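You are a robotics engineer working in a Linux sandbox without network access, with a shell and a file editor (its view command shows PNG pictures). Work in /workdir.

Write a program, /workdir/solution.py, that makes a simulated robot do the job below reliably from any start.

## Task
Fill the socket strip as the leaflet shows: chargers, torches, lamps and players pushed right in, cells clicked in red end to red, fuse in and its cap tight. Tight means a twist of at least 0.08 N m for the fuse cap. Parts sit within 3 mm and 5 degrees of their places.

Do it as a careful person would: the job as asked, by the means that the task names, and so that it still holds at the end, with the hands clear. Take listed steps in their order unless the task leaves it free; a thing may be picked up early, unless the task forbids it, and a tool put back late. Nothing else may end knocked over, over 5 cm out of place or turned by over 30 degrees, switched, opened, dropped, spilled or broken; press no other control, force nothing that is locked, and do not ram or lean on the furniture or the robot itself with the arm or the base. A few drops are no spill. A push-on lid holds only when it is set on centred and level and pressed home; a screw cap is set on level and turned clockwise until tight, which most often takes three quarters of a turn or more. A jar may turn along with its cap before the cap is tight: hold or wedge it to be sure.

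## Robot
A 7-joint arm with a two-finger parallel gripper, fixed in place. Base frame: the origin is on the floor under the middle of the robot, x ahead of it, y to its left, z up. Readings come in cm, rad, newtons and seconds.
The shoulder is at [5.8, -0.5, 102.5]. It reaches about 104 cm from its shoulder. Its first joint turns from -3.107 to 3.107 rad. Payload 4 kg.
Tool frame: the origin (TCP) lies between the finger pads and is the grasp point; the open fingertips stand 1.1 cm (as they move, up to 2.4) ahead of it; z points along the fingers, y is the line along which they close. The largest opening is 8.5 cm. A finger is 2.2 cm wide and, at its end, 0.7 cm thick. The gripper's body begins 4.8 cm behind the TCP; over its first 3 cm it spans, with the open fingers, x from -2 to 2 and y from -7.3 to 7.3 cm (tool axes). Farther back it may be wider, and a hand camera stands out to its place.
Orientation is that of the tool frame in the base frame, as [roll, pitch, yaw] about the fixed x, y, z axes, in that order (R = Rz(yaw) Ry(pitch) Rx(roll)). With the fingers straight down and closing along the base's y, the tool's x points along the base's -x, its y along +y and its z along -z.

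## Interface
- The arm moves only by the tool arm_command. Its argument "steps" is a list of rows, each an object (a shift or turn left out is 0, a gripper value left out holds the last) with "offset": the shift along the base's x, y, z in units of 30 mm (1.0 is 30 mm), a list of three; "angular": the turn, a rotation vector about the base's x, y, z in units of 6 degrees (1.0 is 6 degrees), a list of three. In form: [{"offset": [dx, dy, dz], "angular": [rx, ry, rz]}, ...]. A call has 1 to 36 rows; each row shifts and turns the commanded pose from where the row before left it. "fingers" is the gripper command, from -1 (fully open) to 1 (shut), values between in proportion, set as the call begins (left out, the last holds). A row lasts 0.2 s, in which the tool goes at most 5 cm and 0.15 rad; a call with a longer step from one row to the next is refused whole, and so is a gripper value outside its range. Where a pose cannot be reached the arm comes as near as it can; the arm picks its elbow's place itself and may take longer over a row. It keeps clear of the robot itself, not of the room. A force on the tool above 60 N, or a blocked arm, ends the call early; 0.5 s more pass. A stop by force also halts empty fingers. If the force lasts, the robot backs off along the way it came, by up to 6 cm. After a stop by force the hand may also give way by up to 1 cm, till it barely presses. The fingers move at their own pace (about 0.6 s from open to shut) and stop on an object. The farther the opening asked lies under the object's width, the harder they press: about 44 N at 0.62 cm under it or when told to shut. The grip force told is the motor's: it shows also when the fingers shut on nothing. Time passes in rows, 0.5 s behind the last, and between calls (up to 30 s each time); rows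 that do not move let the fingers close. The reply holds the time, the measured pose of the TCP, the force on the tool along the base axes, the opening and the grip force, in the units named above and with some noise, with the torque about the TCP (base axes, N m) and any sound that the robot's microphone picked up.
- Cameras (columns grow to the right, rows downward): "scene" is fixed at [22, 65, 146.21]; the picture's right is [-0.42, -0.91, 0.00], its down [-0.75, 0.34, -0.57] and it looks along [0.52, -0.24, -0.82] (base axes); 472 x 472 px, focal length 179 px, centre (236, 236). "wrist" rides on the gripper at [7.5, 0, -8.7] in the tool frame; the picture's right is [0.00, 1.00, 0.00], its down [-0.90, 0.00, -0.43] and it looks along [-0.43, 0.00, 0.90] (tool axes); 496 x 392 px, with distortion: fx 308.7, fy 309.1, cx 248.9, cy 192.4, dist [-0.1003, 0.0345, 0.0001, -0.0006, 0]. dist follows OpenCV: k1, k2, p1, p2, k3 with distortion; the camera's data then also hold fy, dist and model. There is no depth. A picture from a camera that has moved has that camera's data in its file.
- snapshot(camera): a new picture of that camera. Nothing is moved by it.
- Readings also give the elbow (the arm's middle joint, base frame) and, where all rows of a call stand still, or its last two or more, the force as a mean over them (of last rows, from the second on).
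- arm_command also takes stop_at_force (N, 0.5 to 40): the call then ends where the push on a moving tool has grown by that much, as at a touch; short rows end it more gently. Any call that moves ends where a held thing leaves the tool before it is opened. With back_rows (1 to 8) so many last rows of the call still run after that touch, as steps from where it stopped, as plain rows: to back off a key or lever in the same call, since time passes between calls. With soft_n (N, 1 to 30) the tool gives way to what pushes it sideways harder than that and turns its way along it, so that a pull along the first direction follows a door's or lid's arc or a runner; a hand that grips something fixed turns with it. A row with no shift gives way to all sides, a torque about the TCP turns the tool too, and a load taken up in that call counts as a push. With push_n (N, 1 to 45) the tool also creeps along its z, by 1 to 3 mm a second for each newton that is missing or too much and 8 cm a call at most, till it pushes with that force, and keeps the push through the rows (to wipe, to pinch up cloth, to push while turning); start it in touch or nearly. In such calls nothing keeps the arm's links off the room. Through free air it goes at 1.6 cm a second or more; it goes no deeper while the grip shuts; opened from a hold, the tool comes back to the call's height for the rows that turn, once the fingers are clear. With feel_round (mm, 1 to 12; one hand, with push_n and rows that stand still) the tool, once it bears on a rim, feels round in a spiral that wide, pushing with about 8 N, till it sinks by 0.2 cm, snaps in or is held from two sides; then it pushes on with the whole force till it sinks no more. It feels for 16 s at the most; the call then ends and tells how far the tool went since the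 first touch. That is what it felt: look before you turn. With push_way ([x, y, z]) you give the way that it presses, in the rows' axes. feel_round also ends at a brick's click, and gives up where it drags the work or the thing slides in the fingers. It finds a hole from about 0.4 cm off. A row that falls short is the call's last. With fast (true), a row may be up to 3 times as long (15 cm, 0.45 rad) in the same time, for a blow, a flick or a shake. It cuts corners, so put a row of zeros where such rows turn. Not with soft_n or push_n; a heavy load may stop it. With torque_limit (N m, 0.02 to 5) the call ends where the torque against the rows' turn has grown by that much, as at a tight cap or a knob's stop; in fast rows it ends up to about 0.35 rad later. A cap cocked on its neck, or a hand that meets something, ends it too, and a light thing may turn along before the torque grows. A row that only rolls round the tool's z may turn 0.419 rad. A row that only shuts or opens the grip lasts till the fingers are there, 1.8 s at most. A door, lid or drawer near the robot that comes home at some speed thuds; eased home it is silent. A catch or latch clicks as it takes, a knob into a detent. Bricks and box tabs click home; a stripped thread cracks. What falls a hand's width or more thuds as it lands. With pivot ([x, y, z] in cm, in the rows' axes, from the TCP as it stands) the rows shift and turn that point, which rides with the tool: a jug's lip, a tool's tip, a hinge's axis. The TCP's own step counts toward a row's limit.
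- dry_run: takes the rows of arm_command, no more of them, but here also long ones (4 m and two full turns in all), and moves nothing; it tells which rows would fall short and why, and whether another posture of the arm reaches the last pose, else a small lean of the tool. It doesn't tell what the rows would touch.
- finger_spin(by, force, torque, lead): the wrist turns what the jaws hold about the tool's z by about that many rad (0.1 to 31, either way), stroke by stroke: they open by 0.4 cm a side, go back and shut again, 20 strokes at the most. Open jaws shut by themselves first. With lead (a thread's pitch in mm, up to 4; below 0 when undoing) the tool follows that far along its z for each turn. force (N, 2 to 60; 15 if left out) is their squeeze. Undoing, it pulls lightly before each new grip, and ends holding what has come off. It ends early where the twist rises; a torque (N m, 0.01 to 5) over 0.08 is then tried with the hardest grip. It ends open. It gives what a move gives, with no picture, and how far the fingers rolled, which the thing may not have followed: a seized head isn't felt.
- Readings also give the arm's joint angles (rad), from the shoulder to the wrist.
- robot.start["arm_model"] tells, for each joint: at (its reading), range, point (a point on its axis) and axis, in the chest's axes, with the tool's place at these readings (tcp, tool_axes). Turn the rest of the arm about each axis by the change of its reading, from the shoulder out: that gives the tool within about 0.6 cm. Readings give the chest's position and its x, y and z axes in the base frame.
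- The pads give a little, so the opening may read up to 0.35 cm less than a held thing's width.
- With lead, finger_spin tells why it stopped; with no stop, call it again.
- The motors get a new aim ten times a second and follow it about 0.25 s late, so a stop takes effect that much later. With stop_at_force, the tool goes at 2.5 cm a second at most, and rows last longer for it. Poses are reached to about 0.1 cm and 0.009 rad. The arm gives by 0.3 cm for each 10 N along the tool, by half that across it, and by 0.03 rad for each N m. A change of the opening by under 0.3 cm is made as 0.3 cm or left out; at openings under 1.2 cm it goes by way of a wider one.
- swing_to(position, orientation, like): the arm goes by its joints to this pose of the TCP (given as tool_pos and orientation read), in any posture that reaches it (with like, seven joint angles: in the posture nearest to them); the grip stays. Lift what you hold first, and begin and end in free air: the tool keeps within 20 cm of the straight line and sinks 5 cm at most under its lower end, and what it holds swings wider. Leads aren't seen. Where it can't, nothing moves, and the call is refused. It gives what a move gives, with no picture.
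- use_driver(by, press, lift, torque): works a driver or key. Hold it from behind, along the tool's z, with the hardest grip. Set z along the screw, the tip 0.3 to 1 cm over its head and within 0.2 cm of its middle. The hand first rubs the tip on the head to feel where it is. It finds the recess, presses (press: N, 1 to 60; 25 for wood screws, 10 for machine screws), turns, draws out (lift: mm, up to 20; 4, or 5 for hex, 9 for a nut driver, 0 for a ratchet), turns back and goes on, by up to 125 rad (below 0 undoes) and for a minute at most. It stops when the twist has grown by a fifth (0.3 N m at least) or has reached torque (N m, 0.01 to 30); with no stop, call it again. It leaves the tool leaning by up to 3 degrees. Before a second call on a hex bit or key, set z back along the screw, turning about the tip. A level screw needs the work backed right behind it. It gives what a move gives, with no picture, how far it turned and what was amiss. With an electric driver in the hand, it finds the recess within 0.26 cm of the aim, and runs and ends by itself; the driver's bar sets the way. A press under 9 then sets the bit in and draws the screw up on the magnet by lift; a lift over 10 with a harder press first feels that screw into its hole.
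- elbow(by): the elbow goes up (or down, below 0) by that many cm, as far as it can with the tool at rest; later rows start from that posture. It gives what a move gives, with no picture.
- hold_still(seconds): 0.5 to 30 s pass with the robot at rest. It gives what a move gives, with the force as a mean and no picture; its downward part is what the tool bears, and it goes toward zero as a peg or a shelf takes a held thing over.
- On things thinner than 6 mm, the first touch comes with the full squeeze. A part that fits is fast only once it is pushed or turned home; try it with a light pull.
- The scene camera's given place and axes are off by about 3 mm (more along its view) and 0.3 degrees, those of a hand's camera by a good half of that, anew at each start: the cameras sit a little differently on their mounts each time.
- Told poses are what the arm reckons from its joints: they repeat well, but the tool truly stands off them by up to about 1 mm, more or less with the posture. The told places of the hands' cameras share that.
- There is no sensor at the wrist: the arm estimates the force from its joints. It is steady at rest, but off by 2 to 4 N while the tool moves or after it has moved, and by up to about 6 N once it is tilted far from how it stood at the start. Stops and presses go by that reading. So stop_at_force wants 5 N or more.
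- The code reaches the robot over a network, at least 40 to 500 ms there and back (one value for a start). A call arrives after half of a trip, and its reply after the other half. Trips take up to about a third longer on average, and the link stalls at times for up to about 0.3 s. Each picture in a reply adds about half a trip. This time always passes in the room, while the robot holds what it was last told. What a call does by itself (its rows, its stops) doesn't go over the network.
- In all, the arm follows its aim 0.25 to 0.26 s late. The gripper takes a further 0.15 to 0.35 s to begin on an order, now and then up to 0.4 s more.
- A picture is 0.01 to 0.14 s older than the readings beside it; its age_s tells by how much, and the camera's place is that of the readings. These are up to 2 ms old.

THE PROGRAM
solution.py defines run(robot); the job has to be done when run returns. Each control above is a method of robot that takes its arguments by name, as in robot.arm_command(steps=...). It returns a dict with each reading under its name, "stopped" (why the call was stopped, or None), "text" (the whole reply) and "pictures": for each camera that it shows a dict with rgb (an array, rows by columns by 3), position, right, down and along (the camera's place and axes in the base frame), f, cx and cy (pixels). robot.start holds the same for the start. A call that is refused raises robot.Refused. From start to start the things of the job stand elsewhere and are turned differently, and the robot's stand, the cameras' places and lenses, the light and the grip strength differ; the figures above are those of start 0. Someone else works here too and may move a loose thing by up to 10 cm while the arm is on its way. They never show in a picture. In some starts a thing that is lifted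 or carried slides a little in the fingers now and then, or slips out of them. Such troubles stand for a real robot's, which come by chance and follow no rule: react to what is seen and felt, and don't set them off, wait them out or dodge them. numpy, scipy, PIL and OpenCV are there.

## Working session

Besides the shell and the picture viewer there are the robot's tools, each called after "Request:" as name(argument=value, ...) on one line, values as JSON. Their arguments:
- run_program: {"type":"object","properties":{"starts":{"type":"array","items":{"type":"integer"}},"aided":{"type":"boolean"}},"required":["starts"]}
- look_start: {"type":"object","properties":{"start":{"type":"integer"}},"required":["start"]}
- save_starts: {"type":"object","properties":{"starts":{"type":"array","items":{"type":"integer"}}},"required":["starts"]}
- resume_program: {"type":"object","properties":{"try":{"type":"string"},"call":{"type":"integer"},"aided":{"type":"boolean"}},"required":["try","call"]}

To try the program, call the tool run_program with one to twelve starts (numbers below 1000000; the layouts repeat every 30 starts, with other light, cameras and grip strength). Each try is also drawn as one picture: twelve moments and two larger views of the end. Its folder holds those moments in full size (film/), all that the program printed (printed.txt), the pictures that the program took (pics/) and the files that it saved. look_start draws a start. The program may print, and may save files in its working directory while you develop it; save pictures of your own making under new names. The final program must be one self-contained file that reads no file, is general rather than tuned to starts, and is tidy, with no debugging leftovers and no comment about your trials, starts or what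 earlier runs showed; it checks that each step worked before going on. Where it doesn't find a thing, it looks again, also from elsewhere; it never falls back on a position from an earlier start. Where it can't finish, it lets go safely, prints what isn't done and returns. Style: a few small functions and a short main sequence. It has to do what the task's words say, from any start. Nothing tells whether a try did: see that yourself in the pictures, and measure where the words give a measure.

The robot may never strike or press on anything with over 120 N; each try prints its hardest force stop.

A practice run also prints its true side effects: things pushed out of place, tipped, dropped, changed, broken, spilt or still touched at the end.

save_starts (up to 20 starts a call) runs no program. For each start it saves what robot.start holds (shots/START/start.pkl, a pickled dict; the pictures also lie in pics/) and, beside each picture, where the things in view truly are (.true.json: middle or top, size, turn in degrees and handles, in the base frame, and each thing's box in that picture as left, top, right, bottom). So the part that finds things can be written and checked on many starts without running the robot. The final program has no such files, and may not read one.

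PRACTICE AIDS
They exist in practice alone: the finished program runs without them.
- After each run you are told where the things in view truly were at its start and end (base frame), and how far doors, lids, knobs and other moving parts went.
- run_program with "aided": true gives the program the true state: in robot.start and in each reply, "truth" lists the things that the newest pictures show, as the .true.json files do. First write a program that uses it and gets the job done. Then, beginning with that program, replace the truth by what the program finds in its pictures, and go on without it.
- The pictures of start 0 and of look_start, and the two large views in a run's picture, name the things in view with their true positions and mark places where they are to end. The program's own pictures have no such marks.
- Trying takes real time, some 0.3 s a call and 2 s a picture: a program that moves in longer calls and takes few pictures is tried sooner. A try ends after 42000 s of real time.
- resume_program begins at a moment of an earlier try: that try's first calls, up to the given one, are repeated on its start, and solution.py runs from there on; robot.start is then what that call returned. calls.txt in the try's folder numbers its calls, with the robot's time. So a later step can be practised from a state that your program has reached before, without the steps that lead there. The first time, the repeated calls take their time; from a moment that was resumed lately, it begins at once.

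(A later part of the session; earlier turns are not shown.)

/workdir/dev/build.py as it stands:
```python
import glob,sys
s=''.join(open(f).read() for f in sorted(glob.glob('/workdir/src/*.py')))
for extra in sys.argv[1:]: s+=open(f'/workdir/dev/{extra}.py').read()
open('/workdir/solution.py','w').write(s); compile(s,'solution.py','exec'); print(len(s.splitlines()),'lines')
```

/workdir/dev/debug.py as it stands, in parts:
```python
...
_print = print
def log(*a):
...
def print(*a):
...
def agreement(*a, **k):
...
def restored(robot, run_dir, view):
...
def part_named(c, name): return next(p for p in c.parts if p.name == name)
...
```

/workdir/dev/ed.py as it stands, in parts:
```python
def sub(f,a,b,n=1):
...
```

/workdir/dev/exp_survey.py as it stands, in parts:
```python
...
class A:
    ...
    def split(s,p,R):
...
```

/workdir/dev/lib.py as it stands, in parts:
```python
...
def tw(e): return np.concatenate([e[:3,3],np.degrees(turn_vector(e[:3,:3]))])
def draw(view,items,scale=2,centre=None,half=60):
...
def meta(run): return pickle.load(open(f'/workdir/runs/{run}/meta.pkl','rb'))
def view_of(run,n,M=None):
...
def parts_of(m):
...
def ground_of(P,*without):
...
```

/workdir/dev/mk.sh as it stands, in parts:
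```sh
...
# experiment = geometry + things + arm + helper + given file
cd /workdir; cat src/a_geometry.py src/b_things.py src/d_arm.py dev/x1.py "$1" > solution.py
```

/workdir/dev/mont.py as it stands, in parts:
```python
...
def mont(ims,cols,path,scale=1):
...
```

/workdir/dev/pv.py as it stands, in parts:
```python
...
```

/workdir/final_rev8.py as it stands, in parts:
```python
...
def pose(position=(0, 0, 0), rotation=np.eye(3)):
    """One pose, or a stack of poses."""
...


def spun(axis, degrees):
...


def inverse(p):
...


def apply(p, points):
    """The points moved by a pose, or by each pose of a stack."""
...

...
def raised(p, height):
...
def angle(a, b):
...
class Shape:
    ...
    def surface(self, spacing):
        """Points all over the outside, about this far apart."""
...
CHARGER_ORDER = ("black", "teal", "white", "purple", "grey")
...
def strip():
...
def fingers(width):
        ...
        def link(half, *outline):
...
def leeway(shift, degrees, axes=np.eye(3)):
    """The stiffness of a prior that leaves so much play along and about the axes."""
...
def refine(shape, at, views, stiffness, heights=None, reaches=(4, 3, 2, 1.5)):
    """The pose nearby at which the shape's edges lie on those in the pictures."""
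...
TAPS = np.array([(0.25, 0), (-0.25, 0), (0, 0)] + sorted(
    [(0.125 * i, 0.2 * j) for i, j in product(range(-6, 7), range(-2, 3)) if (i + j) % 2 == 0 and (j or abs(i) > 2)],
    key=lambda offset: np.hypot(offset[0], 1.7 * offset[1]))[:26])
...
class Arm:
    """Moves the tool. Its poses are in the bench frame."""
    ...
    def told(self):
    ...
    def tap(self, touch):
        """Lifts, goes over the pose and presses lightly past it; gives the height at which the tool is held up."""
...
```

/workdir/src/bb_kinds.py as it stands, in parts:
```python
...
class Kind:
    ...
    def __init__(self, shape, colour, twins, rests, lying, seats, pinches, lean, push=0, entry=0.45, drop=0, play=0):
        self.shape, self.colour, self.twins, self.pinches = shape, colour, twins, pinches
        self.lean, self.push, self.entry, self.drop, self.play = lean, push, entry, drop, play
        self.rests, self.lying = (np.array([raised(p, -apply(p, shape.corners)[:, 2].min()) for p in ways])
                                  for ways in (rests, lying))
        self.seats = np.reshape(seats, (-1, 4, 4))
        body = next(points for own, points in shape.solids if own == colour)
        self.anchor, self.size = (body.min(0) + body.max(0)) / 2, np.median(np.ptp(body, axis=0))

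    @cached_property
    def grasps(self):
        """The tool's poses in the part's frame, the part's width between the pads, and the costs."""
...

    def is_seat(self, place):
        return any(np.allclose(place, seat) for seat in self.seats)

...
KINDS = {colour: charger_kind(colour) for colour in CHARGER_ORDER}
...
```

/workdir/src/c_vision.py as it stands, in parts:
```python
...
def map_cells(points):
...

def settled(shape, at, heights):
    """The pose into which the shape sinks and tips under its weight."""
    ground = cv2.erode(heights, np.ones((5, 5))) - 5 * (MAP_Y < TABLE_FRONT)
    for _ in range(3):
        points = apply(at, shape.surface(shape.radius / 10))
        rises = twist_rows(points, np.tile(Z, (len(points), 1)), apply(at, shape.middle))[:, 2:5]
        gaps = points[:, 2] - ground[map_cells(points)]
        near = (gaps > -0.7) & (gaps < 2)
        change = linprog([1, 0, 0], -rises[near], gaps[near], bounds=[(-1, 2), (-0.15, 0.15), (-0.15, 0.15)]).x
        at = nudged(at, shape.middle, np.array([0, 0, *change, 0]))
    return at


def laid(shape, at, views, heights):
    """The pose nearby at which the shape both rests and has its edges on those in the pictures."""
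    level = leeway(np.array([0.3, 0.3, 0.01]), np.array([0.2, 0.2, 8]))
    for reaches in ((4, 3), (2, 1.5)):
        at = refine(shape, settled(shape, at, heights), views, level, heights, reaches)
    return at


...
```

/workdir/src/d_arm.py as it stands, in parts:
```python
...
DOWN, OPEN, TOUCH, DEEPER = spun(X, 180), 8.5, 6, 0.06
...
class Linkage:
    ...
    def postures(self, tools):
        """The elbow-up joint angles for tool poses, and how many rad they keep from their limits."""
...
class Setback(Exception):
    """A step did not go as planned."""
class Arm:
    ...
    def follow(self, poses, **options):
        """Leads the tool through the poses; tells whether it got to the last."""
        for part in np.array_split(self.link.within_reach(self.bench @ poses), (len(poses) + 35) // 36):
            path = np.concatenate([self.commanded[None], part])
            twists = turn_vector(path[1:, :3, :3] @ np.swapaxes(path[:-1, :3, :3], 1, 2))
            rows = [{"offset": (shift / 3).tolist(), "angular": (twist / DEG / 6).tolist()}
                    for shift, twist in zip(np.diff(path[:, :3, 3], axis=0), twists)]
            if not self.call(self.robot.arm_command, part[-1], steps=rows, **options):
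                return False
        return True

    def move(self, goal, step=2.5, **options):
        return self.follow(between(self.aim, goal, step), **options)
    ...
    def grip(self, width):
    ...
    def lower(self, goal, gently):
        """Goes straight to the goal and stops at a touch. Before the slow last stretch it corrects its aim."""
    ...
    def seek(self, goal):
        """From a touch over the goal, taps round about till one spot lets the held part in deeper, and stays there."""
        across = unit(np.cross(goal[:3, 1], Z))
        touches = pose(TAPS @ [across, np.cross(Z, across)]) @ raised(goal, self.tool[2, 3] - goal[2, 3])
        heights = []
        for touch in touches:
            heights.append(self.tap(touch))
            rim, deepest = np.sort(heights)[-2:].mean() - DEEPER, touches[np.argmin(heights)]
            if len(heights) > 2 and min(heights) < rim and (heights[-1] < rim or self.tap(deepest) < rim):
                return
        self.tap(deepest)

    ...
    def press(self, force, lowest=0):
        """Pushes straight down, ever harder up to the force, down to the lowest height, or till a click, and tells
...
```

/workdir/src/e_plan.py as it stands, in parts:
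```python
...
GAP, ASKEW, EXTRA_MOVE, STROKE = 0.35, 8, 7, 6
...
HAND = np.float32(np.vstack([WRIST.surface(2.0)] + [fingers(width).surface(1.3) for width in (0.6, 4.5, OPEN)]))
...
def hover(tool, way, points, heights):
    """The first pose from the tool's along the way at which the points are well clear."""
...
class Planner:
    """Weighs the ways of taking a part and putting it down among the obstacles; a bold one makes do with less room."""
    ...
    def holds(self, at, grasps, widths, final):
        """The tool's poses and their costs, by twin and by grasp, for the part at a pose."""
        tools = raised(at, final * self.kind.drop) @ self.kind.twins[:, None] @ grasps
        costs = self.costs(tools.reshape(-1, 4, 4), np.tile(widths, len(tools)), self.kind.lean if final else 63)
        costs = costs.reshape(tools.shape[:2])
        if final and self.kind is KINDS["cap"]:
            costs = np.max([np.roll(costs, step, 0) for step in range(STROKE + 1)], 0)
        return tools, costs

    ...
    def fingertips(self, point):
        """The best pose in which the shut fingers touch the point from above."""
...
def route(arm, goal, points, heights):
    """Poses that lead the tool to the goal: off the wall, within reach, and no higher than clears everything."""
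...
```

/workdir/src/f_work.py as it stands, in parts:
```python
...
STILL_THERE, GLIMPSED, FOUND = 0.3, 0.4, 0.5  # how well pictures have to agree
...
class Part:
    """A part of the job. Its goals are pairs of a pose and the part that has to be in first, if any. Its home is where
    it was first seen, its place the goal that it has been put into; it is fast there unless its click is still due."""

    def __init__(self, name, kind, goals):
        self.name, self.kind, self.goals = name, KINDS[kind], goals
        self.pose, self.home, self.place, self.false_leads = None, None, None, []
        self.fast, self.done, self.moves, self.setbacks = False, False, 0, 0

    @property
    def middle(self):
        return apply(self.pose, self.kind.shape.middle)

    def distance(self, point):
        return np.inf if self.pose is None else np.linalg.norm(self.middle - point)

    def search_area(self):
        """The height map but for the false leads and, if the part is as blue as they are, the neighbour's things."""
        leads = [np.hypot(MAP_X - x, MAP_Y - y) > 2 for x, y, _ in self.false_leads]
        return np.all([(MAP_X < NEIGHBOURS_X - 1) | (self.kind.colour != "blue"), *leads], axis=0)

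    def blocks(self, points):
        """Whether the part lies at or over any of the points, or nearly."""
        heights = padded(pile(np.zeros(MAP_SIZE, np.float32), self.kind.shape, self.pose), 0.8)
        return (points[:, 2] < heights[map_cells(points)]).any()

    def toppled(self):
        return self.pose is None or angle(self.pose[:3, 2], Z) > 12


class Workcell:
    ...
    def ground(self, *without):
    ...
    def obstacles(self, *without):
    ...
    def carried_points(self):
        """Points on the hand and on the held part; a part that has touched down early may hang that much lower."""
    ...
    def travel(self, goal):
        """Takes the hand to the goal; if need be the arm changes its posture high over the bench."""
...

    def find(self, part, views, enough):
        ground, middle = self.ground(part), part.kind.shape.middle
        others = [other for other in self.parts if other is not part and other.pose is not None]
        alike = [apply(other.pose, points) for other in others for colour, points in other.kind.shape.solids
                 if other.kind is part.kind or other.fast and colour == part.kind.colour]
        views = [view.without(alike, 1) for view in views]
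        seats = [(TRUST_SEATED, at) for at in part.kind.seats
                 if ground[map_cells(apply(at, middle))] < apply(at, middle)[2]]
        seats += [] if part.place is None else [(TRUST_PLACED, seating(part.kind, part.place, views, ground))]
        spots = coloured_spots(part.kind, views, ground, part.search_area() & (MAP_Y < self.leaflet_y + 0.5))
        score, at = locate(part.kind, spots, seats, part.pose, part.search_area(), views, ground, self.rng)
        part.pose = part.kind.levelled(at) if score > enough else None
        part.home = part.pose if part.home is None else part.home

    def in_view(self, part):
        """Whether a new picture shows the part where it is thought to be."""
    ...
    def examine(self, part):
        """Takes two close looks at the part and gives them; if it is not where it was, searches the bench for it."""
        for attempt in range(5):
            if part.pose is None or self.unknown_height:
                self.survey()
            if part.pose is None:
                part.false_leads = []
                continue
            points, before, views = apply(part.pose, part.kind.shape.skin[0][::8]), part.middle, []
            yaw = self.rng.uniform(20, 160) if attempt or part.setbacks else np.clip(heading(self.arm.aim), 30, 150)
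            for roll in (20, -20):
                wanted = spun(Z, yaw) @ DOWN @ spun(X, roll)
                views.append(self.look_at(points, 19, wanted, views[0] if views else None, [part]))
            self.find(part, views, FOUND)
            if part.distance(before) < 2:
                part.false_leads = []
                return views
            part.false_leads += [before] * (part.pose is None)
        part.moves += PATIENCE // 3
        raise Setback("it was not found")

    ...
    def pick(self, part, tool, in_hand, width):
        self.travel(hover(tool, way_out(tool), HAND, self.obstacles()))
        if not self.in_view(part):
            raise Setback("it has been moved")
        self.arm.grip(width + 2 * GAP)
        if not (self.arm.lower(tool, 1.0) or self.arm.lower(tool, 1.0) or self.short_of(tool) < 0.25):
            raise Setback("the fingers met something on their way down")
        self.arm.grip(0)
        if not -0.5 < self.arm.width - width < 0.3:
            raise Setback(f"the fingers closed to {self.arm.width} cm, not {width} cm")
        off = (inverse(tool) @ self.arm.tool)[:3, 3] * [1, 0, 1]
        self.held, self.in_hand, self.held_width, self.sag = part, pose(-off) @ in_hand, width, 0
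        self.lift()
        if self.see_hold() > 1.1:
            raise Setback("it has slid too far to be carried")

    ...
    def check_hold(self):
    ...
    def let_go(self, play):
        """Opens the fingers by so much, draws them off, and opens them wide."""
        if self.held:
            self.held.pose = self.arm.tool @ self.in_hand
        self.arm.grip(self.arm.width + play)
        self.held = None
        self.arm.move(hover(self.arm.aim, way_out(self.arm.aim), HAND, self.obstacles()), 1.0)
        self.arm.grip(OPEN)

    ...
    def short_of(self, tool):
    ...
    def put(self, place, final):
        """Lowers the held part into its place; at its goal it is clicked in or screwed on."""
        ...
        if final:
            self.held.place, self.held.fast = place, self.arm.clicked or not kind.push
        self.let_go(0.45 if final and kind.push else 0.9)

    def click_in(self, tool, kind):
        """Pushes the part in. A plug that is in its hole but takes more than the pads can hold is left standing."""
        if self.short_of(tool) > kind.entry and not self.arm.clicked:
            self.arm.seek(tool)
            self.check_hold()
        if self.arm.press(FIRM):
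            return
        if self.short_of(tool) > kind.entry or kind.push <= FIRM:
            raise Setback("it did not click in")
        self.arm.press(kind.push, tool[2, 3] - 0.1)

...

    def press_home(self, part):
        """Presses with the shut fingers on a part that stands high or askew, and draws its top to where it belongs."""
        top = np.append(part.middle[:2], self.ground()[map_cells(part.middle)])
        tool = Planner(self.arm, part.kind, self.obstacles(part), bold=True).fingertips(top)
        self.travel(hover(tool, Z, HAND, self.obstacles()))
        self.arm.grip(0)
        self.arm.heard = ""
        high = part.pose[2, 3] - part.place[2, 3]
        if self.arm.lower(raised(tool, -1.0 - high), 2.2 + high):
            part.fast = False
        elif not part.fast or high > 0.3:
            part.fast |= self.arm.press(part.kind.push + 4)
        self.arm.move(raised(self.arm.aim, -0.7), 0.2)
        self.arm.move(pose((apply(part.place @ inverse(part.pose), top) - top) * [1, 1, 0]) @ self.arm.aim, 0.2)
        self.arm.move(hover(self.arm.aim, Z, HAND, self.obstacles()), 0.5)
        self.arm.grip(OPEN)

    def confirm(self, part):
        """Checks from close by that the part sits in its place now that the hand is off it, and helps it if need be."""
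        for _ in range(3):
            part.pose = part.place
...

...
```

```bash
cd /workdir; grep -H "leant" runs/0[234]*/log.txt | cut -c1-200 | tail -20; awk '$1>=555 && $1<=595' runs/040_start114/log.txt | cut -c1-160; awk '$1>=996 && $1<=1017' runs/040_start114/log.txt | cut -c1-160; python dev/pv.py 040_start114 "[55,56,57,58,59,60,61,62]" "purple charger" 150; python -c "
import cv2; im=cv2.imread('/workdir/pics/a.png'); cv2.imwrite('/workdir/pics/a.png',cv2.resize(im,None,fx=.55,fy=.55,interpolation=cv2.INTER_AREA))"
```

```text
runs/040_start114/log.txt:1017       #468 arm_command z 9.03 F [0.9, 1.6, -2.1] Tz 0.07 w 5.25  {'the forearm leant on something, up to 21 N': ''}
runs/040_start114/log.txt:1022       #469 elbow z 8.87 F [0.2, 1.1, -2.4] Tz 0.05 w 5.25  {'out of reach, approached as far as the arm can': 'row 1', 'the forearm leant on something, up to 22 N': ''}
 563   find purple charger 0.76 at [-10.39   0.07   3.83] tilt 3 views [55, 56]
 563   plan [-10.46  -0.04   5.98] lean 3 slant 3 yaw 179 w 5.2 askew 0 -> goal 0.2s
 573   in_view 0.58 purple charger at [-10.39   0.07   3.83] tilt 3 view 57
 580       lower True off [ 0.03  0.02 -0.01] 0.3 F -0.9 J [ 0.7   0.78 -0.24  1.62  0.31  0.73  1.24]
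 584   hold 0.57 best 0.57 at -0.1  w 5.28 at [-10.42   0.14   7.8 ] tilt 4 view 58
 593   hold 0.56 best 0.57 at 0.4  w 5.28 at [11.04  9.56  8.87] tilt 0 view 59
 593   put [11.14  9.5   7.06] lean 0 slant 0 yaw 0
 996   find purple charger 0.76 at [12.27  9.4   6.8 ] tilt 42 views [76, 77]
 996   plan [12.74  9.4   8.34] lean 2 slant -0 yaw -0 w 5.2 askew 0 -> goal 0.0s
1005   in_view 0.63 purple charger at [12.27  9.4   6.8 ] tilt 42 view 78
1013       lower True off [ 0.01  0.01 -0.01] 0.4 F -0.5 J [ 0.66  1.06  0.58  0.96 -0.57  1.26 -0.94]
1017   hold 0.69 best 0.69 at -0.2  w 5.25 at [12.27  9.39  8.78] tilt 42 view 79
1017       #468 arm_command z 9.03 F [0.9, 1.6, -2.1] Tz 0.07 w 5.25  {'the forearm leant on something, up to 21 N': ''}
```

View /workdir/pics/a.png

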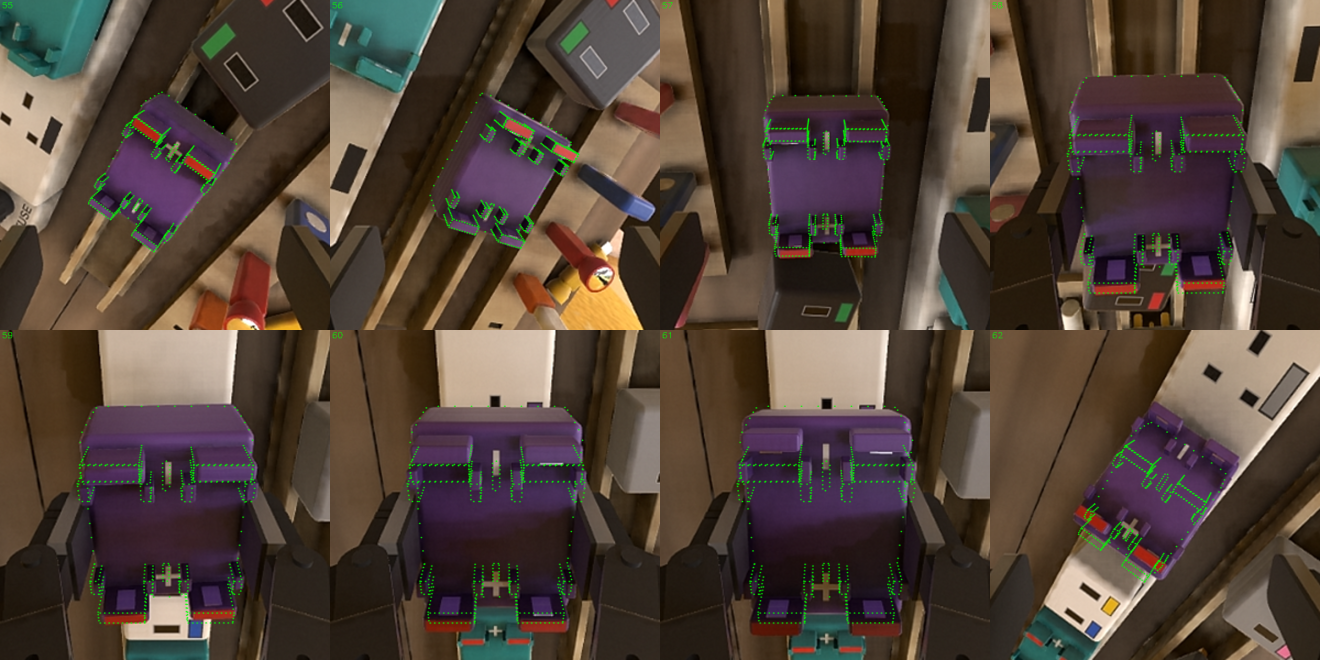

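```bash
cd /workdir; cat > /tmp/ih.py <<'EOF'
exec(open('/workdir/dev/lib.py').read())
import re
run='040_start114'; M=meta(run); k=KINDS['purple']
for n in (57,58,59,60,61):
    m=M[n]; v=view_of(run,n,M); at=m['tool']@m['in_hand'] if m['held'] else parts_of(m)['purple charger'].pose
    r=at
    for _ in range(2): r=refine(k.shape,r,[v],leeway(.5,10),None,(6,4,3,2,1.5))
    print(n,m['width'],tw(inverse(at)@r),agreement(k.shape,np.array([at,r]),[v],.1))
for f in sorted(glob.glob('/workdir/runs/0[34]*/log.txt')):
    n=0
    for l in open(f):
        if '== FIT' in l: cur=l.split('FIT')[1].split('#')[0].strip()
        if ' tap ' in l: n+=1
        elif ' press ' in l or ' lower ' in l:
            if n>=12: print(f[14:26],l.split()[0],cur,n,'snap' if 'snap' in l else '-',end=' | ')
            n=0
EOF
python /tmp/ih.py; grep -n "" runs/040_start114/calls.txt | sed -n '466,470p' | cut -c1-80; ls runs/040_start114/film | head -20
```

```text
57 8.51 [ 0.04  0.1   0.03  3.08 -1.43  0.23] [0.53 0.59]
58 5.28 [-0.01  0.1  -0.07  3.39 -0.95  0.28] [0.57 0.61]
59 5.28 [ 0.07  0.07  0.02  2.93 -1.19  0.27] [0.55 0.63]
60 5.21 [ 0.02 -0.01  0.21 -0.06  1.39  0.1 ] [0.58 0.61]
61 5.21 [-0.15 -0.01  0.27 -0.44  7.09  0.23] [0.46 0.53]
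031_start16/ 1904 yellow torch 27 - | 031_start16/ 2016 yellow torch 30 - | 031_start16/ 2074 yellow torch 12 - | 033_start20/ 485 black charger 15 snap | 034_start28/ 821 teal charger 37 - | 034_start28/ 929 teal charger 34 - | 040_start114 727 purple charger 33 - | 040_start114 866 purple charger 33 - | 040_start123 1374 yellow torch 33 - | 040_start123 1449 yellow torch 21 - | 466:466 1017.0 s arm_command
467:467 1017.5 s snapshot
468:468 1022.0 s arm_command
469:469 1024.8 s elbow
470:470 1025.9 s arm_command
00_0s.png
01_51s.png
02_122s.png
03_206s.png
04_327s.png
05_522s.png
06_716s.png
07_985s.png
08_1214s.png
09_1494s.png
10_1744s.png
11_2121s.png
```

```bash
cd /workdir; python - <<'EOF'
import cv2,numpy as np,json,glob
ims=[cv2.imread('/workdir/runs/040_start114/film/'+f) for f in ('06_716s.png','07_985s.png')]
print(ims[0].shape); im=np.hstack(ims); s=1300/im.shape[1]; cv2.imwrite('pics/a.png',cv2.resize(im,None,fx=s,fy=s,interpolation=cv2.INTER_CUBIC))
EOF
awk '$1>=598 && $1<=727' runs/040_start114/log.txt | grep tap | awk '{printf "%s ", $NF}'; echo;  awk '$1>=737 && $1<=866' runs/040_start114/log.txt | grep tap | awk '{printf "%s ", $NF}'
```

```text
(400, 640, 3)
4.4 5.3 2.8 2.5 5.4 1.3 4.3 4.4 3.4 1.8 1.8 1.4 1.1 1.5 0.0 -0.5 -0.7 -0.3 -0.5 0.9 -1.7 -1.9 -2.2 -1.3 -0.7 -1.9 -2.3 -2.0 -2.0 -2.0 -3.0 -2.7 -1.6 
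5.3 4.6 4.9 3.7 4.7 5.0 2.8 2.3 1.9 3.5 2.2 2.7 0.5 1.4 2.4 0.6 0.2 2.1 0.0 0.0 -1.0 -2.0 -2.9 -1.9 -2.6 -0.2 -1.3 -1.3 -2.3 -2.4 -2.8 -2.7 -1.6 
```

View /workdir/pics/a.png

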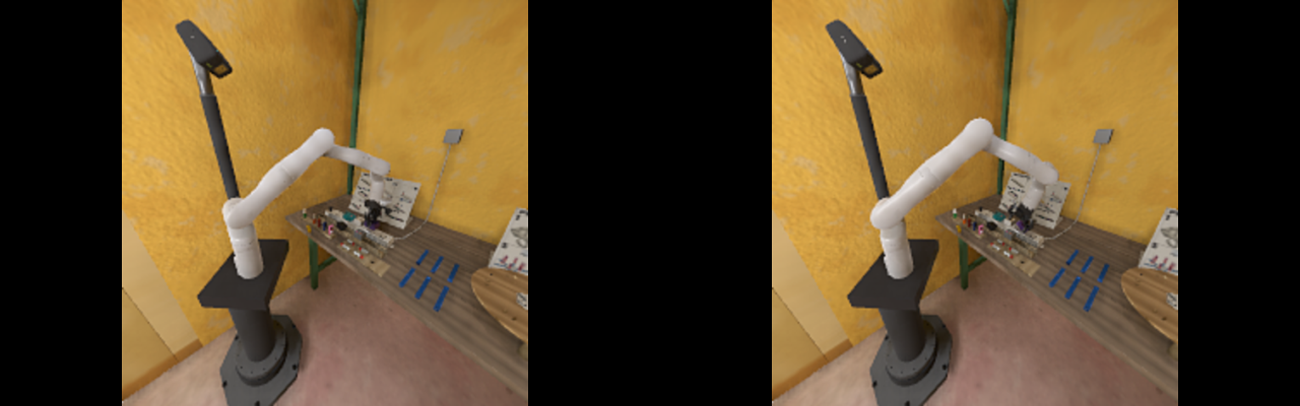

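```bash
cd /workdir; for a in "033_start20 400 485" "034_start28 680 821" "040_start123 1250 1374" "031_start16 1800 1904"; do set -- $a; awk -v a=$2 -v b=$3 '$1>=a && $1<=b' runs/$1/log.txt | grep " tap " | awk '{printf "%s/%s ", $(NF-2), $NF}'; echo; done
cat > dev/x.py <<'EOF'
def run(robot):
    p = lambda r: np.array(r["tool_pos"])
    a = p(robot.hold_still(seconds=0.6))
    for name, rows in (("30x.0149z", [{"offset": [0, 0, 0.0149]}] * 30), ("30x.0149x", [{"offset": [0.0149, 0, 0]}] * 30), ("30x.1049y", [{"offset": [0, 0.1049, 0]}] * 30)):
        robot.arm_command(steps=rows); b = p(robot.hold_still(seconds=0.6)); _print(name, (b - a).round(3)); a = b
    arm = Arm(robot); arm.reply = robot.hold_still(seconds=0.6); arm.commanded = arm.told(); start = arm.tool; STATE["cell"] = type("C", (), dict(arm=arm))
    out = []
    for touch in pose(TAPS[:12] @ [X, Y]) @ start:
        arm.tap(touch); out.append((arm.tool - arm.aim)[:3, 3].round(2))
    _print(np.array(out).T)
EOF
python dev/build.py debug x
```

```text
8.45/5.3 8.42/5.2 8.44/4.1 8.53/5.0 8.45/4.0 8.51/5.2 9.44/12.5 8.46/6.0 8.49/5.1 8.46/5.7 8.46/5.4 8.50/6.6 8.50/4.5 8.67/3.9 8.47/5.8 
8.05/7.8 8.04/6.3 8.04/5.1 8.03/5.2 8.03/4.0 8.05/4.3 8.05/3.8 8.04/3.9 8.04/4.1 8.02/4.1 8.05/3.8 8.04/3.7 8.03/2.2 8.04/3.8 8.07/2.0 8.03/3.1 8.04/2.4 8.04/0.3 8.18/4.1 8.16/2.7 8.17/3.3 8.15/4.0 8.18/-0.6 8.14/0.9 8.15/1.0 8.14/0.4 8.17/0.8 8.14/-1.6 8.12/1.4 8.14/1.1 8.14/-0.4 8.12/0.3 8.19/0.2 8.20/-0.1 8.40/0.2 8.24/-0.4 8.25/1.4 
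8.99/7.5 8.98/7.4 8.96/7.6 8.96/6.3 8.98/6.3 8.96/6.4 8.98/4.2 8.99/6.1 9.00/6.2 8.97/4.2 8.97/2.2 8.97/4.3 8.97/2.7 8.96/4.8 8.97/2.7 8.97/2.7 8.97/1.9 8.97/0.7 8.96/1.0 8.97/0.5 8.96/0.0 8.98/-0.6 8.95/-0.9 8.97/-1.3 8.98/-2.1 8.96/-1.0 9.02/-1.9 9.01/-1.3 9.02/-2.1 9.07/-1.6 9.09/-1.8 9.08/-2.3 9.06/-3.0 
14.10/5.1 14.09/3.3 14.10/4.3 14.10/3.0 14.10/5.1 14.11/2.3 14.10/2.2 14.09/2.3 14.10/3.2 14.09/0.9 14.09/1.5 14.07/0.4 14.08/0.7 14.08/0.1 14.08/0.9 14.08/1.7 14.07/-0.5 14.10/-1.1 14.09/-1.5 14.09/0.3 14.10/-1.3 14.07/-0.6 14.10/-1.0 14.11/-1.9 14.11/-2.9 14.15/-4.8 14.16/-0.6 
1892 lines
```

Request:
run_program(starts=[0])

```text
start 0: the program ran to its end; ended at 59 s after 32 calls; force stops 0; side effects: none; picture: runs/041_start0/film.png
truly, at the start (base frame, cm): fuse middle [55.9, 25.5, 75.1], turned -45.0 degrees; black usb charger middle [44.7, 48.7, 76.7], turned -45.0 degrees; red usb torch middle [29.0, 52.3, 77.1], turned -45.0 degrees; green usb lamp middle [18.4, 62.9, 77.7], turned -45.0 degrees; teal cell charger middle [64.0, 33.7, 76.7], turned -16.0 degrees; rechargeable cell middle [46.9, 37.7, 74.9], turned -45.0 degrees; rechargeable cell middle [43.6, 34.5, 74.9], turned 135.0 degrees; white usb charger middle [30.0, 63.4, 76.7], turned -45.0 degrees; blue usb player middle [32.5, 48.8, 76.9], turned -45.0 degrees; yellow usb torch middle [24.0, 62.2, 73.8], turned -44.0 degrees; purple cell charger middle [37.2, 56.1, 76.9], turned -45.0 degrees; rechargeable cell middle [52.7, 31.6, 74.9], turned 135.0 degrees; rechargeable cell middle [49.8, 28.6, 74.9], turned -45.0 degrees; grey usb charger middle [52.0, 41.3, 76.7], turned -45.0 degrees; pink usb player middle [36.0, 45.3, 76.9], turned -45.0 degrees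; orange usb lamp middle [25.4, 55.9, 77.7], turned -45.0 degrees
truly, at the end (base frame, cm): fuse middle [55.9, 25.5, 75.1], turned -45.0 degrees; black usb charger middle [44.7, 48.7, 76.7], turned -45.0 degrees; red usb torch middle [29.0, 52.3, 77.1], turned -45.0 degrees; green usb lamp middle [18.4, 62.9, 77.7], turned -45.0 degrees; teal cell charger middle [64.0, 33.7, 76.7], turned -16.0 degrees; rechargeable cell middle [46.9, 37.7, 74.9], turned -45.0 degrees; rechargeable cell middle [43.6, 34.5, 74.9], turned 135.0 degrees; white usb charger middle [30.0, 63.4, 76.7], turned -45.0 degrees; blue usb player middle [32.5, 48.8, 76.9], turned -45.0 degrees; yellow usb torch middle [24.0, 62.2, 73.8], turned -44.0 degrees; purple cell charger middle [37.2, 56.1, 76.9], turned -45.0 degrees; rechargeable cell middle [52.7, 31.6, 74.9], turned 135.0 degrees; rechargeable cell middle [49.8, 28.6, 74.9], turned -45.0 degrees; grey usb charger middle [52.0, 41.3, 76.7], turned -45.0 degrees; pink usb player middle [36.0, 45.3, 76.9], turned -45.0 degrees; orange usb lamp middle [25.4, 55.9, 77.7], turned -45.0 degrees
30x.0149z [0.01 0.   1.19]
30x.0149x [ 1.18 -0.02  0.02]
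30x.1049y [-0.03  9.3   0.01]
[[ 0.    0.04  0.    0.   -0.02  0.04  0.03  0.01  0.03  0.03  0.02  0.  ]
 [-0.01  0.07  0.05 -0.04  0.02  0.04  0.01 -0.04  0.03  0.06  0.05  0.02]
 [-0.02 -0.06 -0.03  0.    0.02 -0.06 -0.01 -0.02 -0.03 -0.07  0.01 -0.02]]
```

```bash
cd /workdir; cat > /tmp/st.py <<'EOF'
exec(open('/workdir/dev/lib.py').read())
import re,collections
src=open('/workdir/src/c_vision.py').read(); code=src[src.index('def settled'):src.index('def laid')]
rows=[]
for d in sorted(glob.glob('/workdir/runs/040_*')+glob.glob('/workdir/runs/03[34]_*')):
    run=os.path.basename(d); M=meta(run)
    for name,sc,x,y,z,tilt,v in re.findall(r'find (\w+ charger) ([\d.]+) at \[ *(\S+) +(\S+) +(\S+?) *\] tilt (\d+) .*views \[(\d+)',open(d+'/log.txt').read()):
        if abs(float(y))<1.5 and 3.4<float(z)<4.1 and int(tilt)<8: rows.append((run,name,int(tilt),int(v)))
print(collections.Counter(r[2] for r in rows))
for run,name,tilt,v in [r for r in rows if r[2]>=2][:14]:
    M=meta(run); P=parts_of(M[v+2]); q=P[name]; G=ground_of(P,name); V=[view_of(run,n,M) for n in (v,v+1)]; out=''
    for sp in ('shape.radius / 10','min(shape.radius / 10, 0.25)'):
        exec(code.replace('shape.radius / 10',sp)); laid(q.kind.shape,q.pose,V,G); t=time.time(); l=laid(q.kind.shape,q.pose,V,G)
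        out+=' | tilt %.1f z %.2f ag %.2f %.2fs'%(angle(l[:3,2],Z),l[2,3],agreement(q.kind.shape,l[None],V,heights=G)[0],time.time()-t)
    print(run,name[:5],tilt,'z %.2f ag %.2f'%(q.pose[2,3],agreement(q.kind.shape,q.pose[None],V,heights=G)[0]),out)
EOF
python /tmp/st.py
```

```text
Counter({0: 62, 1: 25, 4: 9, 3: 3, 2: 3, 6: 2, 7: 1, 5: 1})
033_start19 teal  6 z 2.89 ag 0.70  | tilt 57.9 z 3.02 ag 0.38 0.05s | tilt 58.5 z 4.13 ag 0.40 0.05s
033_start20 teal  3 z 2.95 ag 0.71  | tilt 51.4 z 2.71 ag 0.34 0.05s | tilt 53.8 z 4.78 ag 0.35 0.05s
033_start21 teal  4 z 2.99 ag 0.63  | tilt 3.5 z 2.98 ag 0.68 0.05s | tilt 0.0 z 3.00 ag 0.71 0.05s
033_start23 teal  3 z 2.98 ag 0.69  | tilt 3.5 z 2.97 ag 0.63 0.04s | tilt 0.1 z 2.99 ag 0.73 0.05s
034_start24 black 6 z 2.91 ag 0.64  | tilt 35.9 z 2.89 ag 0.28 0.03s | tilt 57.6 z 4.27 ag 0.25 0.03s
034_start24 teal  4 z 2.99 ag 0.59  | tilt 3.5 z 2.98 ag 0.61 0.05s | tilt 0.0 z 2.99 ag 0.70 0.05s
034_start29 black 2 z 3.04 ag 0.56  | tilt 0.0 z 3.00 ag 0.58 0.03s | tilt 0.0 z 3.00 ag 0.58 0.03s
040_start114 black 7 z 2.95 ag 0.60  | tilt 28.0 z 2.79 ag 0.25 0.02s | tilt 28.9 z 2.82 ag 0.26 0.03s
040_start114 teal  4 z 2.97 ag 0.64  | tilt 0.0 z 2.99 ag 0.73 0.04s | tilt 0.0 z 2.99 ag 0.73 0.04s
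040_start114 purpl 3 z 2.98 ag 0.63  | tilt 3.5 z 2.97 ag 0.53 0.05s | tilt 0.1 z 2.99 ag 0.64 0.04s
040_start114 black 5 z 2.90 ag 0.59  | tilt 35.9 z 2.85 ag 0.23 0.02s | tilt 51.5 z 3.72 ag 0.25 0.03s
040_start120 purpl 4 z 2.97 ag 0.69  | tilt 3.6 z 2.99 ag 0.71 0.05s | tilt 0.1 z 2.98 ag 0.76 0.04s
040_start121 black 2 z 2.93 ag 0.63  | tilt 0.1 z 3.00 ag 0.62 0.03s | tilt 0.1 z 3.00 ag 0.62 0.03s
040_start121 teal  4 z 2.97 ag 0.60  | tilt 3.8 z 2.99 ag 0.65 0.04s | tilt 0.1 z 3.00 ag 0.67 0.05s
```

```bash
cd /workdir; grep -h -E "find (teal|black) charger .* tilt [2-7] " runs/033_start19/log.txt runs/033_start20/log.txt runs/034_start24/log.txt | cut -c1-130; cat >> /tmp/st.py <<'EOF'
ims=[]
for run,name,tilt,v in [r for r in rows if r[2]>=2 and (r[0],r[2]) in (('033_start19',6),('033_start20',3),('034_start24',6),('040_start114',7))]:
    M=meta(run); q=parts_of(M[v+2])[name]; print(tw(q.pose)); ims.append(draw(view_of(run,v,M),[(q.kind.shape,q.pose)],2,q.middle,80))
mont(ims,4,'pics/a.png')
EOF
sed -i 's/\[:14\]/[:0]/' /tmp/st.py; python /tmp/st.py
```

```text
 422   find teal charger 0.69 at [26.12 -1.12  3.74] tilt 6 err [ 0.04  0.01 -0.06] true tilt 7 views [36, 37]
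 508   find teal charger 0.69 at [25.06  1.44  3.81] tilt 3 err [ 0.06  0.06 -0.09] true tilt 3 views [47, 48]
 324   find black charger 0.64 at [-1.77 -1.27  3.56] tilt 6 err [ 0.    0.04 -0.04] true tilt 7 views [29, 30]
 382   find teal charger 0.71 at [20.71 -0.1   3.84] tilt 4 err [-0.07 -0.15 -0.06] true tilt 0 views [36, 37]
Counter({0: 62, 1: 25, 4: 9, 3: 3, 2: 3, 6: 2, 7: 1, 5: 1})
[ 26.03  -1.13   2.89  -4.16   5.22 -69.03]
[  25.05    1.48    2.95   -0.13    3.94 -170.49]
[ -1.78  -1.33   2.91  -0.43   8.78 165.07]
[ -1.8   -1.33   2.95  -0.22  10.22 164.33]
```

View /workdir/pics/a.png

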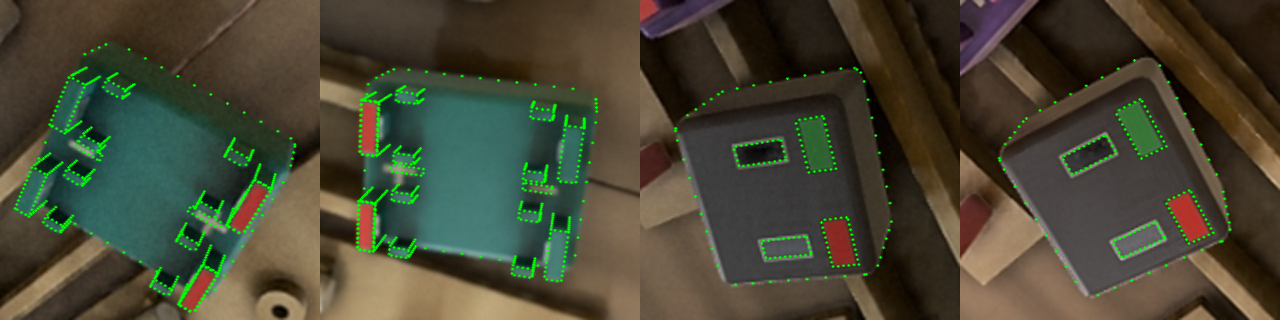

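```bash
cd /workdir; cp -r src src_old12; cat > /tmp/e10.py <<'EOF'
exec(open('/workdir/dev/ed.py').read())
# settled
sub('c_vision.py','shape.surface(shape.radius / 10))','shape.surface(min(shape.radius / 10, 0.25)))')
# rounding
sub('d_arm.py','''        """Leads the tool through the poses; tells whether it got to the last."""
''','''        """Leads the tool through the poses; tells whether it got to the last. The robot takes whole 0.1 mm."""
''')
sub('d_arm.py','np.diff(path[:, :3, 3], axis=0), twists)]','np.diff(path[:, :3, 3].round(2), axis=0), twists)]')
# seek
sub('d_arm.py','''        """From a touch over the goal, taps round about till one spot lets the held part in deeper, and stays there."""
''','''        """From a touch over the goal, taps round about till one spot lets the held part in deeper, and stays there;
        tells whether there was one."""
''')
sub('d_arm.py','''                return
        self.tap(deepest)
''','''                return True
        return self.tap(deepest) < rim
''')
sub('f_work.py','''        """Pushes the part in. A plug that is in its hole but takes more than the pads can hold is left standing."""
        if self.short_of(tool) > kind.entry and not self.arm.clicked:
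            self.arm.seek(tool)
            self.check_hold()
''','''        """Pushes the part in. A plug that is in its hole but takes more than the pads can hold is left standing.
        Only the mouth of a USB port is too shallow to be sure of feeling it."""
        if self.short_of(tool) > kind.entry and not self.arm.clicked:
            found = self.arm.seek(tool)
            self.check_hold()
            if not (found or self.arm.clicked or kind.colour not in CHARGER_ORDER):
                raise Setback("its pins did not find their holes")
''')
# passage
sub('bb_kinds.py','''    def is_seat(self, place):
''','''    def passage(self, at, width):
        """How far apart the fingers must be to pass between the part's top and where it has this width."""
        return np.maximum(width, self.head * (at[2, 2] > 0.5))

    def is_seat(self, place):
''')
sub('bb_kinds.py','''        self.anchor, self.size = (body.min(0) + body.max(0)) / 2, np.median(np.ptp(body, axis=0))
''','''        self.anchor, self.size = (body.min(0) + body.max(0)) / 2, np.median(np.ptp(body, axis=0))
        self.head = np.ptp(shape.corners, axis=0).min().round(1) if play else 0
''')
sub('e_plan.py','''        costs = self.costs(tools.reshape(-1, 4, 4), np.tile(widths, len(tools)), self.kind.lean if final else 63)
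        costs = costs.reshape(tools.shape[:2])
''','''        widths = np.tile(self.kind.passage(at, widths), len(tools))
        costs = self.costs(tools.reshape(-1, 4, 4), widths, self.kind.lean if final else 63).reshape(tools.shape[:2])
''')
sub('f_work.py','self.arm.grip(width + 2 * GAP)\n        if not (self.arm.lower','self.arm.grip(part.kind.passage(part.pose, width) + 2 * GAP)\n        if not (self.arm.lower')
sub('f_work.py','''        if self.held:
            self.held.pose = self.arm.tool @ self.in_hand
        self.arm.grip(self.arm.width + play)
''','''        width = self.arm.width
        if self.held:
            self.held.pose = self.arm.tool @ self.in_hand
            width = self.held.kind.passage(self.held.pose, width)
        self.arm.grip(width + play)
''')
# fuse by touch
sub('f_work.py','self.arm.clicked or not kind.push','self.arm.clicked or kind is KINDS["cap"]')
sub('f_work.py','''it is fast there unless its click is still due."""''','''it is fast there once it has been heard to
    click, screwed tight or, if it is the fuse, felt to be in."""''')
s=open('/workdir/src/f_work.py').read()
a,b=s.index('    def press_home'),s.index('    def confirm')
s=s[:a]+'''    def press_home(self, part):
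        """Feels for the part with the shut fingers. Presses it in if it is loose or stands high, and draws its top to
        where it belongs if it stands askew."""
        top, high = np.append(part.middle[:2], self.ground()[map_cells(part.middle)]), (part.pose - part.place)[2, 3]
        tool = Planner(self.arm, part.kind, self.obstacles(part), bold=True).fingertips(top)
        self.travel(hover(tool, Z, HAND, self.obstacles()))
        self.arm.grip(0)
        self.arm.heard = ""
        if self.arm.lower(raised(tool, -1.0 - high), 2.2 + high):
            part.fast = False
        elif not part.fast or high > 0.3:
            part.fast |= self.arm.press(max(part.kind.push, TOUCH) + 4)
            part.fast |= part.kind is KINDS["fuse"] and abs(self.short_of(tool) + high) < 0.6
        if part.kind.play:
            self.arm.move(raised(self.arm.aim, -0.7), 0.2)
            self.arm.move(pose((apply(part.place @ inverse(part.pose), top) - top) * [1, 1, 0]) @ self.arm.aim, 0.2)
        self.arm.move(hover(self.arm.aim, Z, HAND, self.obstacles()), 0.5)
        self.arm.grip(OPEN)

'''+s[b:]
open('/workdir/src/f_work.py','w').write(s)
# doubtful finds
sub('f_work.py','''        part.home = part.pose if part.home is None else part.home
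''','''        part.home = part.pose if part.home is None else part.home
        return score
''')
sub('f_work.py','''    def find(self, part, views, enough):
''','''    def find(self, part, views, enough):
        """Sets the part's pose from the views, if they agree with it well enough; gives how well they do."""
''')
sub('f_work.py','''        """Takes two close looks at the part and gives them; if it is not where it was, searches the bench for it."""
''','''        """Takes two close looks at the part and gives them; if it is not where it was, searches the bench for it.
        A loose part that shows only faintly is believed once it has shown so from several sides."""
''')
sub('f_work.py','''            self.find(part, views, FOUND)
            if part.distance(before) < 2:
                part.false_leads = []
                return views
''','''            score = self.find(part, views, GLIMPSED if part.place is None else FOUND)
            if part.distance(before) < 2 and score > FOUND - 0.04 * attempt:
                part.false_leads = [] if score > FOUND else part.false_leads + [before]
                return views
''')
EOF
python /tmp/e10.py; awk 'length>120{print FILENAME": "FNR": "length}' src/*.py; python -c "
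exec(open('/workdir/dev/lib.py').read())
print({k:v.head for k,v in KINDS.items()}); print({k:np.unique(v.grasps[1]) for k,v in KINDS.items() if v.play})"; grep -h -A1 "PRESS HOME" runs/040*/log.txt | cut -c1-100
cat > dev/x.py <<'EOF'
def run(robot):
    c, steps = restored(robot, "040_start114", 79); part = part_named(c, "purple charger")
    old = Arm.call
    def call(a, *x, **k):
        r = old(a, *x, **k); _print("elbow", apply(inverse(a.bench), a.reply["elbow"]), "wrist", apply(a.tool, -Z * a.link.hand), np.array(a.reply["joint angles"]), [k for k in a.reply if "leant" in k]); return r
    Arm.call = call
    _print("shoulder", apply(inverse(c.arm.bench), c.arm.link.shoulder), tw(c.arm.bench))
    tool = pose([-10.49, 0, 5.34]) @ spun(Y, -40) @ DOWN; tool = min((pose([-10.49, 0, 5.34]) @ spun(Y, s) @ DOWN for s in (-40, 40)), key=lambda t: abs(c.arm.link.postures(c.arm.bench @ t)[0][0] - 1.4))
    path = route(c.arm, hover(tool, Z, c.carried_points(), c.obstacles()), c.carried_points(), c.obstacles())
    for p in np.array_split(path, 6): c.arm.follow(p)
EOF
python dev/build.py debug x
```

```text
{'black': 0, 'teal': 0, 'white': 0, 'purple': 0, 'grey': 0, 'red': np.float64(2.1), 'green': np.float64(1.2), 'blue': np.float64(1.2), 'yellow': np.float64(2.1), 'pink': np.float64(1.2), 'orange': np.float64(1.2), 'cell': 0, 'cap': 0, 'fuse': 0}
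{'red': array([1.2, 1.3, 2. , 2.1, 6.9]), 'green': array([1. , 1.1, 1.2, 1.8, 2. ]), 'blue': array([1.2, 2.5, 6.5]), 'yellow': array([1.2, 1.3, 2. , 2.1, 6.9]), 'pink': array([1.2, 2.5, 6.5]), 'orange': array([1. , 1.1, 1.2, 1.8, 2. ])}
1401   PRESS HOME orange lamp True [ 0.    0.    0.12  2.   -4.   -0.07]
1414       lower False off [-0.02  0.01  1.17] 0.2 F 0.6 J [ 0.44  0.83  0.11  1.05 -0.08  1.26 -0.3
--
1450   PRESS HOME green lamp True [0. 0. 0. 0. 4. 0.]
1460       lower False off [0.02 0.05 1.17] 0.2 F 0.7 J [ 0.89  0.74 -0.1   1.24  0.07  1.16 -0.21]
--
 578   PRESS HOME teal charger False [0.   0.   0.35 0.   0.   0.  ]
 588       lower False off [-0.03 -0.08  1.65] 0.2 F 3.3 J [ 0.95  1.06 -0.06  0.83  0.1   1.08 -0.2
--
 417   PRESS HOME teal charger True [0.   0.   0.35 0.   0.   0.  ]
 429       lower False off [-0.02  0.02  1.2 ] 0.2 F 1.3 J [ 0.78  1.05  0.08  0.85 -0.07  1.24  0.0
--
1206   PRESS HOME orange lamp True [0.   0.   0.12 0.   4.   0.  ]
1214       lower False off [0.03 0.06 1.22] 0.4 F 1.6 J [-0.38  0.88  0.25  0.98 -0.16  1.13 -0.2 ]
--
1286   PRESS HOME orange lamp True [ 0.    0.    0.12  0.   -4.    0.  ]
1300       lower False off [0.03 0.07 1.22] 0.2 F 3.0 J [ 0.52  0.92  0.52  0.94 -0.42  1.37 -0.1 ]
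1909 lines
```

Request:
resume_program(try="040_start114", call=467)

```text
start 114: the program ran to its end; ended at 1027 s after 6 calls; force stops 0; side effects: cs purple charger is still touched; picture: runs/042_start114/film.png
truly, at the start (base frame, cm): black usb charger middle [46.0, 31.3, 76.6], turned 120.0 degrees; red usb torch middle [32.5, 34.6, 77.1], turned -45.0 degrees; green usb lamp middle [21.9, 45.3, 77.7], turned -45.0 degrees; teal cell charger middle [62.9, 16.3, 76.9], turned -45.0 degrees; rechargeable cell middle [50.4, 20.0, 74.9], turned -45.0 degrees; rechargeable cell middle [47.2, 16.8, 74.9], turned 135.0 degrees; white usb charger middle [33.5, 45.7, 76.7], turned -45.0 degrees; blue usb player middle [36.1, 31.1, 76.9], turned -45.0 degrees; yellow usb torch middle [26.2, 32.7, 73.8], turned -72.0 degrees; purple cell charger middle [40.8, 38.4, 76.9], turned -45.0 degrees; rechargeable cell middle [56.3, 13.9, 74.9], turned 135.0 degrees; rechargeable cell middle [53.3, 10.9, 74.9], turned -45.0 degrees; grey usb charger middle [55.6, 23.6, 76.7], turned -45.0 degrees; pink usb player middle [39.6, 27.6, 76.9], turned -45.0 degrees; orange usb lamp middle [29.0, 38.2, 77.7], turned -45.0 degrees; fuse cap middle [62.8, -4.2, 74.1], turned 39.0 degrees
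truly, at the end (base frame, cm): black usb charger middle [45.9, 31.4, 76.6], turned 119.0 degrees; red usb torch middle [32.5, 34.6, 77.1], turned -45.0 degrees; green usb lamp middle [21.9, 45.3, 77.7], turned -45.0 degrees; teal cell charger middle [51.2, 41.4, 77.9], turned -45.0 degrees; rechargeable cell middle [50.4, 20.0, 74.9], turned -45.0 degrees; rechargeable cell middle [47.2, 16.8, 74.9], turned 135.0 degrees; white usb charger middle [57.1, 35.6, 77.7], turned -45.0 degrees; blue usb player middle [36.1, 31.1, 76.9], turned -45.0 degrees; yellow usb torch middle [26.2, 32.7, 73.8], turned -72.0 degrees; purple cell charger middle [41.3, 37.9, 80.6], turned 136.0 degrees; rechargeable cell middle [56.3, 13.9, 74.9], turned 135.0 degrees; rechargeable cell middle [53.3, 10.9, 74.9], turned -45.0 degrees; grey usb charger middle [55.6, 23.6, 76.7], turned -45.0 degrees; pink usb player middle [39.6, 27.6, 76.9], turned -45.0 degrees; orange usb lamp middle [29.0, 38.2, 77.7], turned -45.0 degrees; leaflet middle [75.2, 57.9, 86.3], turned -41.0 degrees
shoulder [ -7.95 -51.74  29.48] [ 48.19  30.98  73.    -0.    -0.01 -44.99]
elbow [ -9.   -17.45  53.91] wrist [ 6.92  7.88 44.17] [ 0.84  0.94  0.68  1.1  -0.5   1.23 -1.02] []
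elbow [-17.4  -20.07  55.49] wrist [-3.8   5.63 43.55] [ 1.1   0.89  0.78  1.3  -0.39  1.08 -1.17] []
elbow [-25.53 -22.53  54.1 ] wrist [-14.17   3.39  40.48] [ 1.35  0.93  0.88  1.43 -0.3   1.   -1.36] []
elbow [-33.04 -25.64  50.9 ] wrist [-23.97   1.48  37.63] [ 1.57  1.02  0.98  1.45 -0.24  1.04 -1.54] []
elbow [-37.35 -27.54  47.32] wrist [-30.27  -0.05  33.82] [ 1.69  1.12  1.01  1.43 -0.21  1.08 -1.67] ['the forearm leant on something, up to 17 N']
elbow [-37.56 -27.35  46.91] wrist [-30.19  -0.11  32.99] [ 1.69  1.13  1.    1.44 -0.22  1.06 -1.68] ['the forearm leant on something, up to 31 N']
```

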